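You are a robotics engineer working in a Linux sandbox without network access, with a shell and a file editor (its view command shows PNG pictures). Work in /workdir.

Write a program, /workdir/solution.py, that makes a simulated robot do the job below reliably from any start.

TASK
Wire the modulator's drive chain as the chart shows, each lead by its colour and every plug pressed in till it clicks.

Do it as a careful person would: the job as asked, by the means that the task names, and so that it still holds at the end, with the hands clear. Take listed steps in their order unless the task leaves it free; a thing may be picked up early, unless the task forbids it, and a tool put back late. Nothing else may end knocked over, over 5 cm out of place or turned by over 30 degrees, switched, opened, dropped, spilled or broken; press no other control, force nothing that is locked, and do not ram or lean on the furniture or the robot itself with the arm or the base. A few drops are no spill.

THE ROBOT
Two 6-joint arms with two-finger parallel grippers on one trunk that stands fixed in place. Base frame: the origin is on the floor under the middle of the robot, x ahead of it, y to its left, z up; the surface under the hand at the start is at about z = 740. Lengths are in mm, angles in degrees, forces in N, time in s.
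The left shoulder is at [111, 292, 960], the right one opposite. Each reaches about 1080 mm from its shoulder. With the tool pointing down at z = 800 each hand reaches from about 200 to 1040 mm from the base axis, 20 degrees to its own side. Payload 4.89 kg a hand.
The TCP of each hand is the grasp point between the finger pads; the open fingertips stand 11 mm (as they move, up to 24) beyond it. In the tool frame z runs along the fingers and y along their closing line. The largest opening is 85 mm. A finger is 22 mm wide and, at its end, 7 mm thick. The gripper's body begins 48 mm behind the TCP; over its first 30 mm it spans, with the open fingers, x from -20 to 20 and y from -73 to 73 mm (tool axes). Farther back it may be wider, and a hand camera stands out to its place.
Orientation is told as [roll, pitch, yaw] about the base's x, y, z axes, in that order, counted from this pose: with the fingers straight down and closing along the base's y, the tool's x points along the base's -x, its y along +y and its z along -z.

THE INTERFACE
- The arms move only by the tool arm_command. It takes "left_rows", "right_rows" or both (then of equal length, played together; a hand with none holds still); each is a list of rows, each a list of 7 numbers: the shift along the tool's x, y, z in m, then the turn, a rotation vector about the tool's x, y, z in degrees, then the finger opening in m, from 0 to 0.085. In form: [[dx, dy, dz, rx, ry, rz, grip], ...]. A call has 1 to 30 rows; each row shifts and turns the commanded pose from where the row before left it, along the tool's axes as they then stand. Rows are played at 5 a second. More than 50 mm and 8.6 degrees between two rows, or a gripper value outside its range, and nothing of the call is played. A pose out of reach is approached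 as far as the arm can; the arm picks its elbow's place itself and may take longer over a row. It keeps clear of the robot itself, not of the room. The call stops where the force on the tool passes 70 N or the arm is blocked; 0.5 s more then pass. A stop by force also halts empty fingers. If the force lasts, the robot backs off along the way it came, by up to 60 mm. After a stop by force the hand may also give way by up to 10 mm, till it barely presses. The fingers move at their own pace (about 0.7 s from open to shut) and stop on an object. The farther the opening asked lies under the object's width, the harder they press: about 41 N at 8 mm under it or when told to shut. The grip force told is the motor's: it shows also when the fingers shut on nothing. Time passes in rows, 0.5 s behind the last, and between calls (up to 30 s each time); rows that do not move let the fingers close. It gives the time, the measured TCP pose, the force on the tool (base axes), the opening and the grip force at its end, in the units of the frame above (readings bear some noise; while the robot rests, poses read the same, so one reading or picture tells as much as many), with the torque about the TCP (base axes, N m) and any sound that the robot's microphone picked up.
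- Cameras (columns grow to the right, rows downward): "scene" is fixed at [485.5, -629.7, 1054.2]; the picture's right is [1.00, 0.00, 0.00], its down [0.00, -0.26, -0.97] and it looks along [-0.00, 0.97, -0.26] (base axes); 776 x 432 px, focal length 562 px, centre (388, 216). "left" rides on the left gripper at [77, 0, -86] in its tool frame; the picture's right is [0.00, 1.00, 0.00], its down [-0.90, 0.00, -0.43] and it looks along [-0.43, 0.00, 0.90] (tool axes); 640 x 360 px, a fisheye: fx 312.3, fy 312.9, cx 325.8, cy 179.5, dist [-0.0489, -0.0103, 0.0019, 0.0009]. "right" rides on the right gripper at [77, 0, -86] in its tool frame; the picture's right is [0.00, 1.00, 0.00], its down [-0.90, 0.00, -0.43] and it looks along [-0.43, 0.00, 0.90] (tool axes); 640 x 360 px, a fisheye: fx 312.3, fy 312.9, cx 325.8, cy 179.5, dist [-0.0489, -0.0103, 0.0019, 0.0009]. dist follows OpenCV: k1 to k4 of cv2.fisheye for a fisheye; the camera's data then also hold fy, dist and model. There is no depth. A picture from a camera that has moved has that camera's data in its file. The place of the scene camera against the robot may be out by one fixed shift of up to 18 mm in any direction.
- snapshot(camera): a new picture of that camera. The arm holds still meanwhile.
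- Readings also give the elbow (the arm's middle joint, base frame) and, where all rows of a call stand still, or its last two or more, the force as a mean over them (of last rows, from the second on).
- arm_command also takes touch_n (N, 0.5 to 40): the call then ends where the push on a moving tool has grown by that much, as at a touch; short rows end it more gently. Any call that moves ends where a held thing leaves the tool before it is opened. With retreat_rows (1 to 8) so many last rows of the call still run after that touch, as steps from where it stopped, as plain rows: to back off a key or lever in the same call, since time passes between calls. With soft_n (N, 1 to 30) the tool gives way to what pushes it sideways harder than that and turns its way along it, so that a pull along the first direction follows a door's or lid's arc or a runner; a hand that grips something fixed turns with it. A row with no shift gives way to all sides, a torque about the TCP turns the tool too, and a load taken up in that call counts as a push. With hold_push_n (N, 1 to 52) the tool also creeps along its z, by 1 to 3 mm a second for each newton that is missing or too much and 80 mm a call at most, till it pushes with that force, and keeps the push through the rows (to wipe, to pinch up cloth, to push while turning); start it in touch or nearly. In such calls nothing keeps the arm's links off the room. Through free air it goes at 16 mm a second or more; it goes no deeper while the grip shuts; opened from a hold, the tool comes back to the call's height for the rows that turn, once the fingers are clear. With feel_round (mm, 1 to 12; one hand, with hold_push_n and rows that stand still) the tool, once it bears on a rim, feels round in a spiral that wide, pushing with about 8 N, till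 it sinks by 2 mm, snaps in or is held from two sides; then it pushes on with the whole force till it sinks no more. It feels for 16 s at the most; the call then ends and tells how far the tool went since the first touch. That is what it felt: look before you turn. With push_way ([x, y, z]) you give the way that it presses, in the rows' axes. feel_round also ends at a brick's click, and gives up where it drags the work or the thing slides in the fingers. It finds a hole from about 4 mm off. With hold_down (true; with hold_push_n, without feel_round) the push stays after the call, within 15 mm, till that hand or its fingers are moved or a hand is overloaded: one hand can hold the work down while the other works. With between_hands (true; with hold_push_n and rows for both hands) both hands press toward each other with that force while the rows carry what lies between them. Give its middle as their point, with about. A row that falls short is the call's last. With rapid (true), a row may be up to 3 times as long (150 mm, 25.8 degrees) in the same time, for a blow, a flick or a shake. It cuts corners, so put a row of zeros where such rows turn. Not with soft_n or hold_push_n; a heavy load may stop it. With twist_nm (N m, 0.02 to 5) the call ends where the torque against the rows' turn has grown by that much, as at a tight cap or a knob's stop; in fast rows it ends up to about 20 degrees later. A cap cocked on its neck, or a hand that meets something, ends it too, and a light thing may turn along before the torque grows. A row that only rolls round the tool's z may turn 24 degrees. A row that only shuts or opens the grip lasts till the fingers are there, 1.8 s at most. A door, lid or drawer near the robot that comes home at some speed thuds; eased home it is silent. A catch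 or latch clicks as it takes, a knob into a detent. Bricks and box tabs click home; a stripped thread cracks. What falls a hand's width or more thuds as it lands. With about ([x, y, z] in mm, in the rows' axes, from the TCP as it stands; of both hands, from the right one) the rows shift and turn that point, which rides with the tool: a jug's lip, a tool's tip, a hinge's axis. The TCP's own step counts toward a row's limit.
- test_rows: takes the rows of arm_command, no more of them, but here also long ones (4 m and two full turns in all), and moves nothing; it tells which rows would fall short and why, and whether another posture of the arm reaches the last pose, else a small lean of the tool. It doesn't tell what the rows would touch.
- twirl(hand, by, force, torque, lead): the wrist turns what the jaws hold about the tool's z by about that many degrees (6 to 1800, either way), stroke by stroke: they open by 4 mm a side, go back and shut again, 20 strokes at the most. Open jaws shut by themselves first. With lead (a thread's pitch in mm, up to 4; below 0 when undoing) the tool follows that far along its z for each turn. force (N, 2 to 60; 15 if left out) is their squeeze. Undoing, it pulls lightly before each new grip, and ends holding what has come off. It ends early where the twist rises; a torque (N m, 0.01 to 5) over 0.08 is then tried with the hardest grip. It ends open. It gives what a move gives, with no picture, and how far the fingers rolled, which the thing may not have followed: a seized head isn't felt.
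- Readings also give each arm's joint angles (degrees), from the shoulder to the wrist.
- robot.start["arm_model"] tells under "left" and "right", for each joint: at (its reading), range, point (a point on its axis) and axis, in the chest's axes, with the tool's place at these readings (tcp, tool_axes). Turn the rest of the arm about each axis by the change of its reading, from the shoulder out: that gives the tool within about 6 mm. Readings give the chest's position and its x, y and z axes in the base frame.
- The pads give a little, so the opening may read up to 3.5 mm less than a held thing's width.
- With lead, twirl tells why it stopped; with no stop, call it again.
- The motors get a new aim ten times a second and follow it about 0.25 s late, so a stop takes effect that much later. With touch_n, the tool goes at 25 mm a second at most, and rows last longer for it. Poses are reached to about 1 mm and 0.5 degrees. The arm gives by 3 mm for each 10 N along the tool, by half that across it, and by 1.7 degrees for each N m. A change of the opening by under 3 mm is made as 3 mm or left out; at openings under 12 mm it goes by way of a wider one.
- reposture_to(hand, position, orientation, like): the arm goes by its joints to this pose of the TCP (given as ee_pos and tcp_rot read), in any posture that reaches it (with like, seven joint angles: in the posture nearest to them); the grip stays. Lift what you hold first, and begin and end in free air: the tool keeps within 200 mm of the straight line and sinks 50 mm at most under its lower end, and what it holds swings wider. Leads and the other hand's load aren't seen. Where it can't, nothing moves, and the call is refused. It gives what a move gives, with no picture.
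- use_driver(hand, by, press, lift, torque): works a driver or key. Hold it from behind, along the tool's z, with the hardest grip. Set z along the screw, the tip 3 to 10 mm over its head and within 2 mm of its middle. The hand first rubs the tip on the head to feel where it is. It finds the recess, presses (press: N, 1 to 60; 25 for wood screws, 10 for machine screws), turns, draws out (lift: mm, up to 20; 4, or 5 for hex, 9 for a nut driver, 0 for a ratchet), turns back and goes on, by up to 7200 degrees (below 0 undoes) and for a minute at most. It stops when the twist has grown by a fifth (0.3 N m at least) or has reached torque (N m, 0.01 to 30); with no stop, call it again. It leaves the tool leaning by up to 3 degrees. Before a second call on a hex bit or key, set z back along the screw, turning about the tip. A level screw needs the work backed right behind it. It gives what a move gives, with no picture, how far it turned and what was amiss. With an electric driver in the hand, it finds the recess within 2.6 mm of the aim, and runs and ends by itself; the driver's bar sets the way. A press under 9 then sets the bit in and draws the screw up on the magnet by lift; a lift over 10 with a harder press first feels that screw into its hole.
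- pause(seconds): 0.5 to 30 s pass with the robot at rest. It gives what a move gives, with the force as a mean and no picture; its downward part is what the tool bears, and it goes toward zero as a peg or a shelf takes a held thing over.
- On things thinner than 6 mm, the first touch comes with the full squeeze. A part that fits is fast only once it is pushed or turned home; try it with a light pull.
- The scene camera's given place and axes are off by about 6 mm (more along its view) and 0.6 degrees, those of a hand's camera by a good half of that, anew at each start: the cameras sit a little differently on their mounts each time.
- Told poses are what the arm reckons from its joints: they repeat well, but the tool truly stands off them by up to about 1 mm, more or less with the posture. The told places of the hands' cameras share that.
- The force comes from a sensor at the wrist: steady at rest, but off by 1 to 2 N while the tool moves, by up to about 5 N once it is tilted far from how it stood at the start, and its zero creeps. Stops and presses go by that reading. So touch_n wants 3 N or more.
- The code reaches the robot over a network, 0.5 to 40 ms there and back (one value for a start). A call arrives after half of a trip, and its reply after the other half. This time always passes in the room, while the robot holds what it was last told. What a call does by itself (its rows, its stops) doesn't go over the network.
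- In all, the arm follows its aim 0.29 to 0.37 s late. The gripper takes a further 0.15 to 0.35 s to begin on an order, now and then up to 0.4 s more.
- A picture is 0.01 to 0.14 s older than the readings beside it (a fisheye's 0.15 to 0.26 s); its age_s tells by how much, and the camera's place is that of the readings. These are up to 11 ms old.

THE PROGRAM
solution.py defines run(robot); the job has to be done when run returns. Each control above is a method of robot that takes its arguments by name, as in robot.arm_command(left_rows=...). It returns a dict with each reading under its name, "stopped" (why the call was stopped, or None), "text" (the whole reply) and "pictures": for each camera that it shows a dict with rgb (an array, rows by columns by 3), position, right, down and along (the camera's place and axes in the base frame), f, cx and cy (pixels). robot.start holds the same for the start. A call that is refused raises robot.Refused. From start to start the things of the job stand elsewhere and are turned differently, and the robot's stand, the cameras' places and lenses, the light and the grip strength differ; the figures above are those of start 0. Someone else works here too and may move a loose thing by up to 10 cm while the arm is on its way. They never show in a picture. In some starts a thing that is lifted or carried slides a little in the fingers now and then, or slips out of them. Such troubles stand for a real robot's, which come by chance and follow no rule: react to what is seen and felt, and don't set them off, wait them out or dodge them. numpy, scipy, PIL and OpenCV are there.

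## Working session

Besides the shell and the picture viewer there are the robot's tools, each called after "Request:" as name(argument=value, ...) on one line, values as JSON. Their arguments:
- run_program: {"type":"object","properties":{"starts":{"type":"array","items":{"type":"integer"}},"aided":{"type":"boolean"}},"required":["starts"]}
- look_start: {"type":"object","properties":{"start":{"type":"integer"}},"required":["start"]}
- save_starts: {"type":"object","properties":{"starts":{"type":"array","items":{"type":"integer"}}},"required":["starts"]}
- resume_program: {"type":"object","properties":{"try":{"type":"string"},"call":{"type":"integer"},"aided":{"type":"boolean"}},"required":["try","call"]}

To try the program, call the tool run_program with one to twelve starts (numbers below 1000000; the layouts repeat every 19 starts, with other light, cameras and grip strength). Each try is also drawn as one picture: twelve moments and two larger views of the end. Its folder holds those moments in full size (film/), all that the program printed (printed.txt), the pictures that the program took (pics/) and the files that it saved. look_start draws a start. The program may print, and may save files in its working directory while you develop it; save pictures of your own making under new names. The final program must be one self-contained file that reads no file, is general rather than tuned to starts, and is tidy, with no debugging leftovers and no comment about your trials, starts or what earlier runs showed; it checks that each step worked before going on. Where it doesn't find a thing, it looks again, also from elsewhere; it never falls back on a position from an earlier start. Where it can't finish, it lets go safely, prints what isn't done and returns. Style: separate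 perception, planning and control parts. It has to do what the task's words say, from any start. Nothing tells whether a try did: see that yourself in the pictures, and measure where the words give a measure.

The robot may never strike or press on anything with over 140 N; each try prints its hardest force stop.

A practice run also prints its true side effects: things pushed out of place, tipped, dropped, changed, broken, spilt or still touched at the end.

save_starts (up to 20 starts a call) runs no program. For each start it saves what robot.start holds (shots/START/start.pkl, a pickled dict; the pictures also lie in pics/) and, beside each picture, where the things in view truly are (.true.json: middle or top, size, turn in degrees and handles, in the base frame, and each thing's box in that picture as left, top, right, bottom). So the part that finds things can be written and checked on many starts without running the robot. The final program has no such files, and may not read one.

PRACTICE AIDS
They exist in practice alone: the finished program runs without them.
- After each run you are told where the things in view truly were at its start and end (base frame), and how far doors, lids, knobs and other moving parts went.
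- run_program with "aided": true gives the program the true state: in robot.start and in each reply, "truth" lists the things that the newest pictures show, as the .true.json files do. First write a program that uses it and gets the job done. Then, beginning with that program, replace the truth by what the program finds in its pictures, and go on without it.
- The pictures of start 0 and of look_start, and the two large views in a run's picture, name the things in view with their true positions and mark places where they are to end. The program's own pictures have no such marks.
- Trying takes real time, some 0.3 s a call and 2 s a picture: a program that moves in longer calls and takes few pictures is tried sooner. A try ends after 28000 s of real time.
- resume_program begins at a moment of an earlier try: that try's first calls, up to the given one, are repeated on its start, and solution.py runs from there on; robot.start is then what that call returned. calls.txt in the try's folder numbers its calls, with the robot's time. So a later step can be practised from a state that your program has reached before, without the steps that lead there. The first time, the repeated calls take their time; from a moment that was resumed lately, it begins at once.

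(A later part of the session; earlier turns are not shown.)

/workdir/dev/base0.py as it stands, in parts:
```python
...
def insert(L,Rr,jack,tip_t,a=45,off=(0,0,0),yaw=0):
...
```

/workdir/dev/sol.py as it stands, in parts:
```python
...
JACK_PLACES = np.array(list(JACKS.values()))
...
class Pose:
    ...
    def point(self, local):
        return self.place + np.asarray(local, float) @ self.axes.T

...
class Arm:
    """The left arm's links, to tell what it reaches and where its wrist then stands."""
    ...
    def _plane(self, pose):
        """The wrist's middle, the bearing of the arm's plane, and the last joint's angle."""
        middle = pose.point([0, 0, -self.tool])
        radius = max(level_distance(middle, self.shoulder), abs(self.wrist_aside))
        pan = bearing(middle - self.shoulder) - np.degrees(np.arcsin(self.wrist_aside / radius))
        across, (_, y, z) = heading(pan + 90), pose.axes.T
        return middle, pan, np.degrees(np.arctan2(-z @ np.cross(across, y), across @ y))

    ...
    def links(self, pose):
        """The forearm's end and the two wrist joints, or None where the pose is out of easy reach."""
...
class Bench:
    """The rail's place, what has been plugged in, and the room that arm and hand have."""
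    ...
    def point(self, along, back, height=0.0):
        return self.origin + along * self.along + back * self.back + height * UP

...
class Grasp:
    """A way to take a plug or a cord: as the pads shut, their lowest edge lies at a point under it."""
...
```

View /workdir/tmp/a.png

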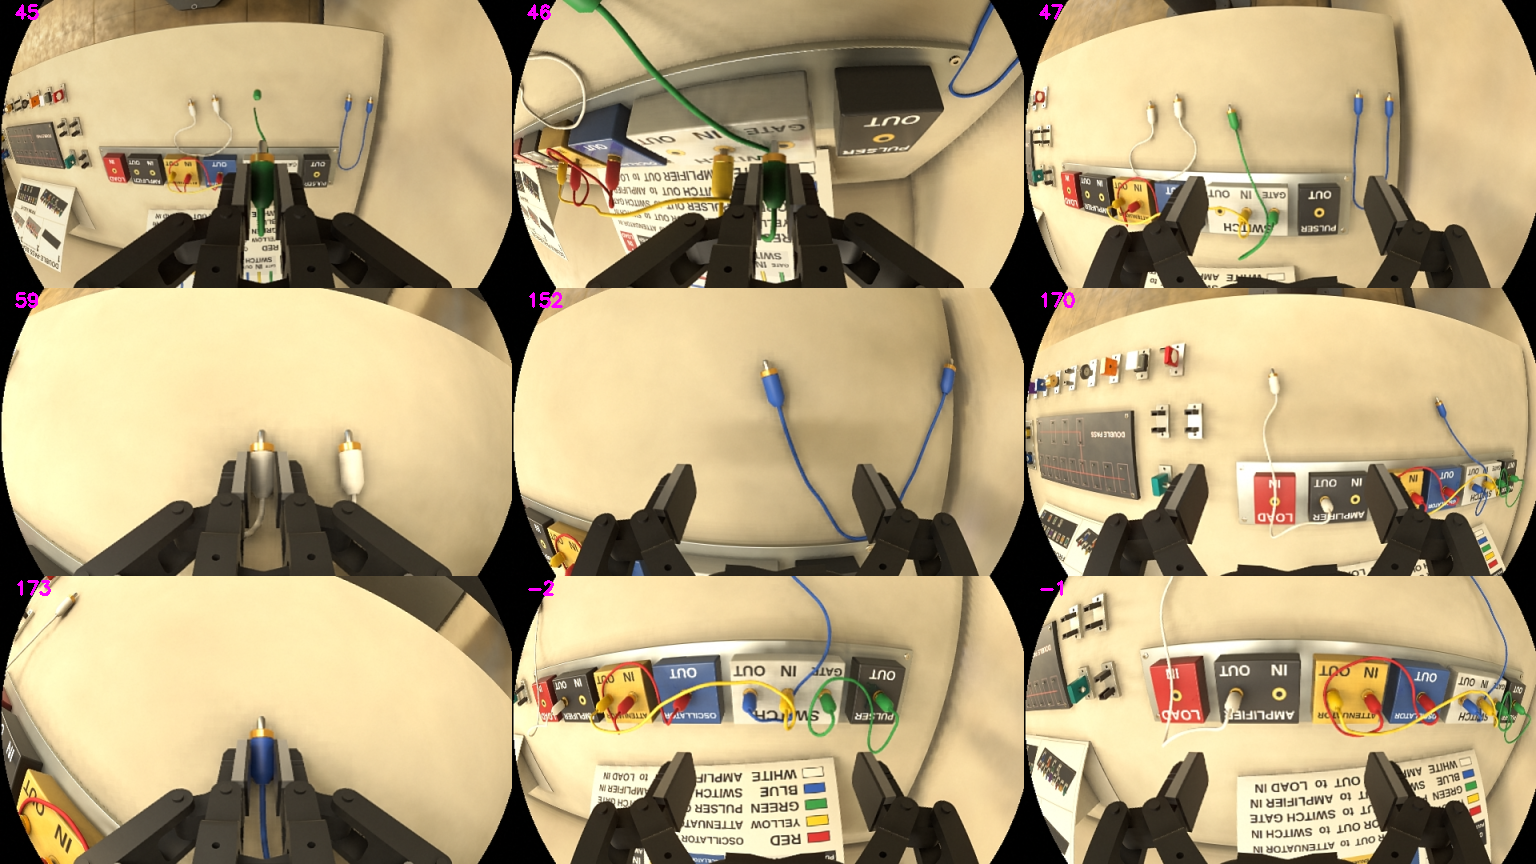

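```bash
cd /workdir && cat runs/*/log.txt | grep '   !' | sed 's/^t[0-9]* c[0-9]* p[0-9]* *//; s/[0-9.]\+/N/g' | cut -c1-260 | sort | uniq -c | sort -rn | head -12; grep -n -B6 -A3 LEANT runs/012_start8/log.txt | cut -c1-330 | head -30; cat dev/t_plan.py
```

```text
     48 ! stopped in row N (left hand): the force on the tool changed by as much as was asked; the commanded pose now lies on the row's line, as far along as the tool got [[stopped in row N (left hand) the force on the tool changed by as much as was asked; the command
     12 ! stopped in row N (left hand): the arm was blocked (forearm on something outside); the commanded pose is now the measured one [[the left forearm leant on something, up to N N ] [stopped in row N (left hand) the arm was blocked (forearm on something outside); 
      8 ! None [[heard snap]]
      4 ! stopped in row N (left hand): the held thing left the tool; the commanded pose is now the measured one [] None
      3 ! stopped in row N (left hand): the arm was blocked; the commanded pose is now the measured one [[the left forearm leant on something, up to N N ] [stopped in row N (left hand) the arm was blocked; the commanded pose is now the measured one]]
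      2 ! None [the left forearm leant on something, up to N N ] None
      1 ! stopped in row N (left hand): the arm was blocked; the commanded pose is now the measured one [the left forearm leant on something, up to N N ] None
      1 ! None [[the left forearm leant on something, up to N N ]]
135-t1202 c594 p131 inspect blue [-116.2 -160.2 7.7] 0.62 rise 1.83 0.67
136-t1202 c594 p131 RESULT b SETBACK: the fingers can't get at the plug
137-t1214 c602 p134 survey {b:[[-62 -162 0] [-115 -160 0]], w:[[508 -173 7]]}
138-t1223 c606 p136 inspect blue [-63.0 -162.5 8.0] 0.59 rise 3.2 0.72
139-t1223 c606 p136 shift to [50.0 -185.0] -360.0
140-t1236 c610 p136    ! stopped in row 10 (left hand): the arm was blocked; the commanded pose is now the measured one [the left forearm leant on something, up to 84 N ] None
141:t1236 c610 p136 RESULT LEANT
142-t1236 c610 p136 touch True 10.5 pitch -35.0 yaw 18.6 cost 12.7 14.0
143-t1236 c610 p136 RESULT b SETBACK: something lies under a finger
144-t1237 c611 p136    ! None [the left forearm leant on something, up to 56 N ] None
145:t1237 c611 p136 RESULT LEANT
146-t1240 c612 p136    ! None [the left forearm leant on something, up to 54 N ] None
147:t1240 c612 p136 RESULT LEANT
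148-t1252 c618 p139 survey {b:[[-115 -160 0] [-63 -162 0]], w:[[508 -173 7]]}
149-t1260 c622 p141 inspect blue [-116.2 -160.0 7.8] -1.24 rise -0.46 0.67
150-t1260 c622 p141 RESULT b SETBACK: the fingers can't get at the plug
import sys,pickle,json,glob,numpy as np
sys.path.insert(0,'dev'); from sol import *
xy={0:(613,440),1:(663,440),2:(613,490),3:(613,540),4:(663,440),5:(663,440),6:(763,440),7:(763,440),8:(663,440),9:(663,440),10:(613,440),11:(563,490),12:(663,490),13:(663,440),14:(613,440),15:(663,440),16:(663,440),17:(763,440),18:(663,440)}
class NoSite:
    def crowding(s,*a): return 0
for s in range(19):
    st=pickle.load(open(f'shots/{s}/start.pkl','rb'))
    b=Bench(np.array([[xy[s][0],xy[s][1]-d,776.] for d in JACK_PLACES]),Arm(st))
    pl={}
    for f in glob.glob(f'shots/{s}/pics/*.true.json'):
        t=json.load(open(f)); t=t if isinstance(t,list) else t['things']
        for x in t:
            if 'plug' in x['name']: pl[(x['name'][0],tuple(x['centre']))]=x
    out=[]
    for (c,m),x in sorted(pl.items()):
        p=Plug(m,heading(x['yaw']-90)); g=first_with_room(b,NoSite(),leaning_grasps(b,p),1)
        if g is None or g.cost>0: out.append(f"{c}({b.local(p.middle)[0]:.0f},{b.local(p.middle)[1]:.0f},{bearing(-p.way):.0f}):"+('X' if g is None else f'{g.cost:.0f}'))
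    print(s,len(pl),' '.join(out))
    if s in (0,3,6,11):
        tip=np.array([15.9,0,41]); b.plugged=set(JACKS)
        r=[]
        for n in ('pulser out','switch gate','switch in','load in'):
            b.plugged=set(JACKS)-{n}; a=plugging_angles(b,n,-45,tip); p=pressing_angles(b,n,a[1])
            r.append((round(a[1]),round(b.room(Pose.putting(tip,b.jacks[n]-5*UP,*a),24)),p[0],p[2],round(b.room(Pose.putting([0,0,24],b.jacks[n]+28*UP,*p),8))))
        print('    ',r)
```

```bash
cd /workdir && ls shots/8/pics runs/012_start8 | head -30; python3 - <<'E'
import cv2,numpy as np,glob
ims=[cv2.imread(glob.glob(f'/workdir/shots/{s}/pics/*scene.png')[0]) for s in (8,3,7,9)]
cv2.imwrite('/workdir/tmp/a.png',np.vstack([np.hstack(ims[:2]),np.hstack(ims[2:])]))
E
```

```text
runs/012_start8:
calls.txt
film
film.png
log.txt
pics
printed.txt
shots.pkl
solution.py

shots/8/pics:
000_left.json
000_left.png
000_left.true.json
000_right.json
000_right.png
000_right.true.json
000_scene.json
000_scene.png
000_scene.true.json
```

View /workdir/tmp/a.png

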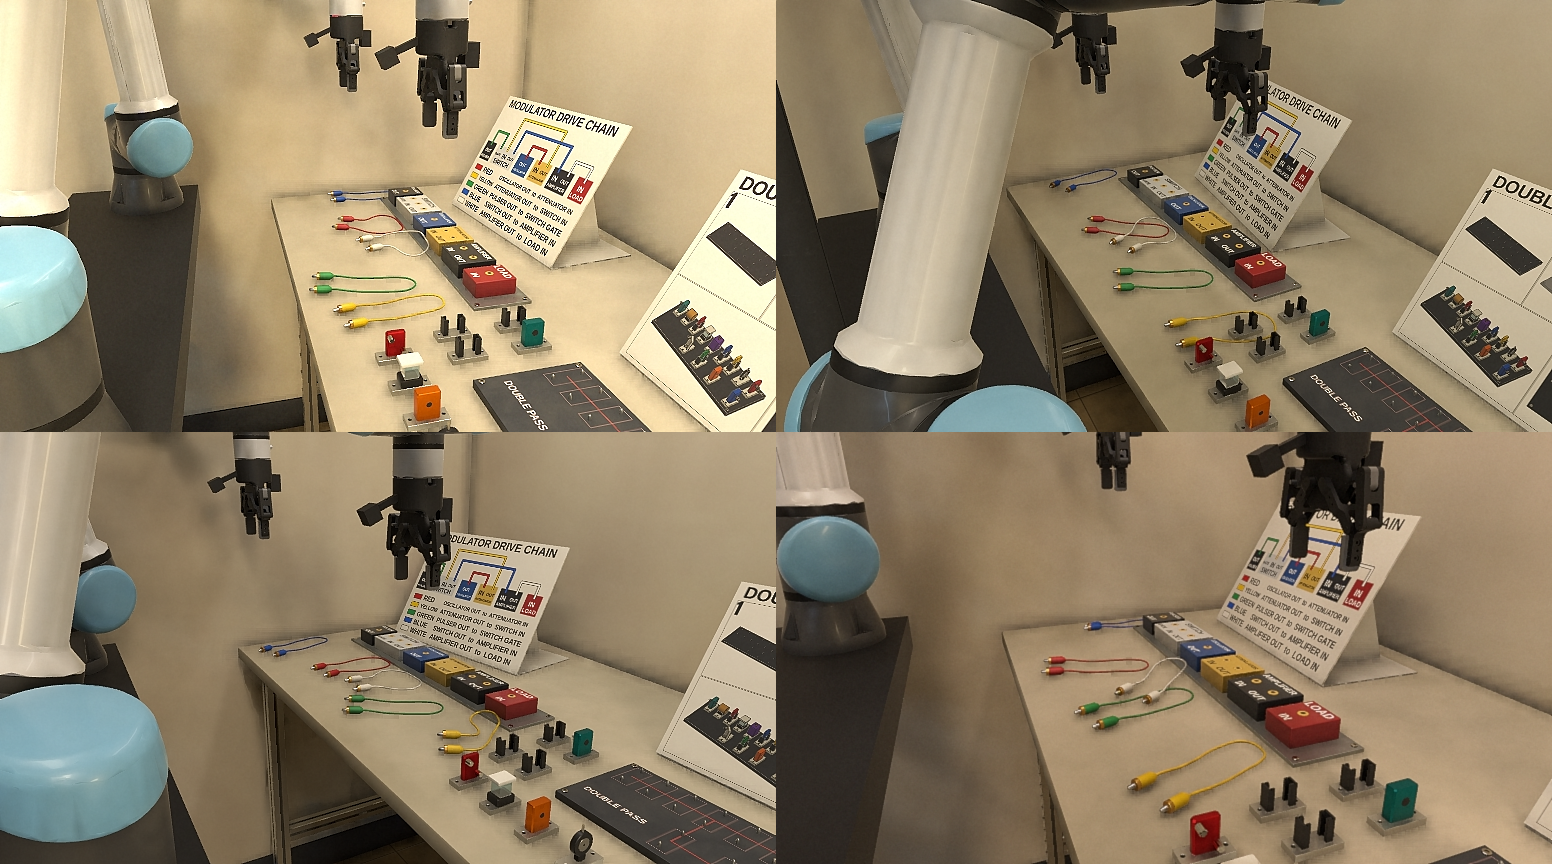

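```bash
cd /workdir && sed -n '609,613p' runs/012_start8/calls.txt | cut -c1-400; cat dev/fk.py; python3 - <<'E'
import pickle,sys,numpy as np
sys.path.insert(0,'dev'); from sol import *
st=pickle.load(open('shots/8/start.pkl','rb'))
m=st['arm_model']['left']
for k in ('at','range','point','axis'): print(k,np.round(m[k],2).tolist())
a=Arm(st); print(a.shoulder,a.fore_aside,a.wrist_aside,a.span,a.wrist,a.tool)
b=Bench(np.array([[663,440-d,776.] for d in JACK_PLACES]),a)
for pitch,yaw in ((-35,18.6),(-35,33.8)):
  for dy in (-5,0,5):
    g=Grasp(b.point(-63,-162.5+dy,4),pitch,yaw,32,14)
    print(pitch,yaw,np.round(a.links(g.pose)).tolist(),a._plane(g.pose)[1:])
E
```

```text
609 1233.0 s arm_command
610 1235.6 s arm_command
611 1237.2 s arm_command
612 1240.2 s arm_command
613 1246.1 s arm_command
import pickle,numpy as np,glob
from scipy.spatial.transform import Rotation as R
def fk(m,q):
    pts=[np.array(p,float) for p in m['point']]+[np.array(m['tcp'],float)]
    ax=[np.array(a,float) for a in m['axis']]
    T=np.array(m['tool_axes'],float)
    for i in range(7):
        if not ax[i].any(): continue
        r=R.from_rotvec(ax[i]/np.linalg.norm(ax[i])*(q[i]-m['at'][i]),degrees=True).as_matrix()
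        for j in range(i+1,8): pts[j]=pts[i]+r@(pts[j]-pts[i])
        for j in range(i+1,7): ax[j]=r@ax[j]
    return np.array(pts)+[0,0,960],ax
if __name__=='__main__':
  np.set_printoptions(precision=0,suppress=True)
  for run,st in (('009_start8',8),('009_start14',14),('009_start0',0)):
    m=pickle.load(open(f'shots/{st}/start.pkl','rb'))['arm_model']['left']
    rows=[]
    for s in pickle.load(open(f'runs/{run}/shots.pkl','rb')):
        l=s['last']; p,ax=fk(m,l['left_joint angles'])
        rows.append((p[4][1],s['n'],p[3],p[4],p[5],p[6],p[7]-l['left_ee_pos'],ax[4]*100))
    for r in sorted(rows,key=lambda r:-r[0])[:9]: print(st,*r[1:])
at [-19.88, -4.88, 0.0, 109.46, 104.58, 90.04, -19.85]
range [[-170.0, 170.0], [-95.0, 112.0], [0.0, 0.0], [2.0, 164.0], [-66.0, 273.0], [-170.0, 170.0], [-175.0, 175.0]]
point [[60.0, 420.0, 0.0], [106.9, 290.2, 0.0], [106.9, 290.2, 0.0], [28.4, 401.1, 423.5], [385.2, 530.1, 324.7], [428.3, 410.7, 324.7], [522.3, 444.8, 224.7]]
axis [[0.0, 0.0, -1.0], [-0.34, 0.94, 0.0], [0.0, 0.0, 0.0], [-0.34, 0.94, 0.0], [0.34, -0.94, 0.0], [0.94, 0.34, -0.0], [0.0, -0.0, 1.0]]
[ 60.  420.2 960. ] -7.029959999999924 -133.96772 817.0746559782915 100.03999999999996 241.98627
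-35 18.6 [[221.0, 518.0, 912.0], [290.0, 412.0, 912.0], [360.0, 457.0, 968.0]] (np.float64(33.39513774171273), np.float64(-12.208061789155051))
-35 18.6 [[226.0, 519.0, 912.0], [295.0, 412.0, 912.0], [365.0, 457.0, 968.0]] (np.float64(32.822639268312734), np.float64(-11.729209335401826))
-35 18.6 [[232.0, 520.0, 912.0], [300.0, 413.0, 912.0], [370.0, 457.0, 968.0]] (np.float64(32.26994432627963), np.float64(-11.267646548832206))
-35 33.8 [[247.0, 502.0, 911.0], [302.0, 388.0, 911.0], [376.0, 423.0, 968.0]] (np.float64(25.604033798740165), np.float64(6.728806898993059))
-35 33.8 [[253.0, 503.0, 911.0], [307.0, 388.0, 911.0], [381.0, 423.0, 968.0]] (np.float64(25.179533742551403), np.float64(7.079000901064719))
-35 33.8 [[258.0, 504.0, 911.0], [312.0, 389.0, 911.0], [386.0, 423.0, 968.0]] (np.float64(24.769355756440483), np.float64(7.417621897783852))
```

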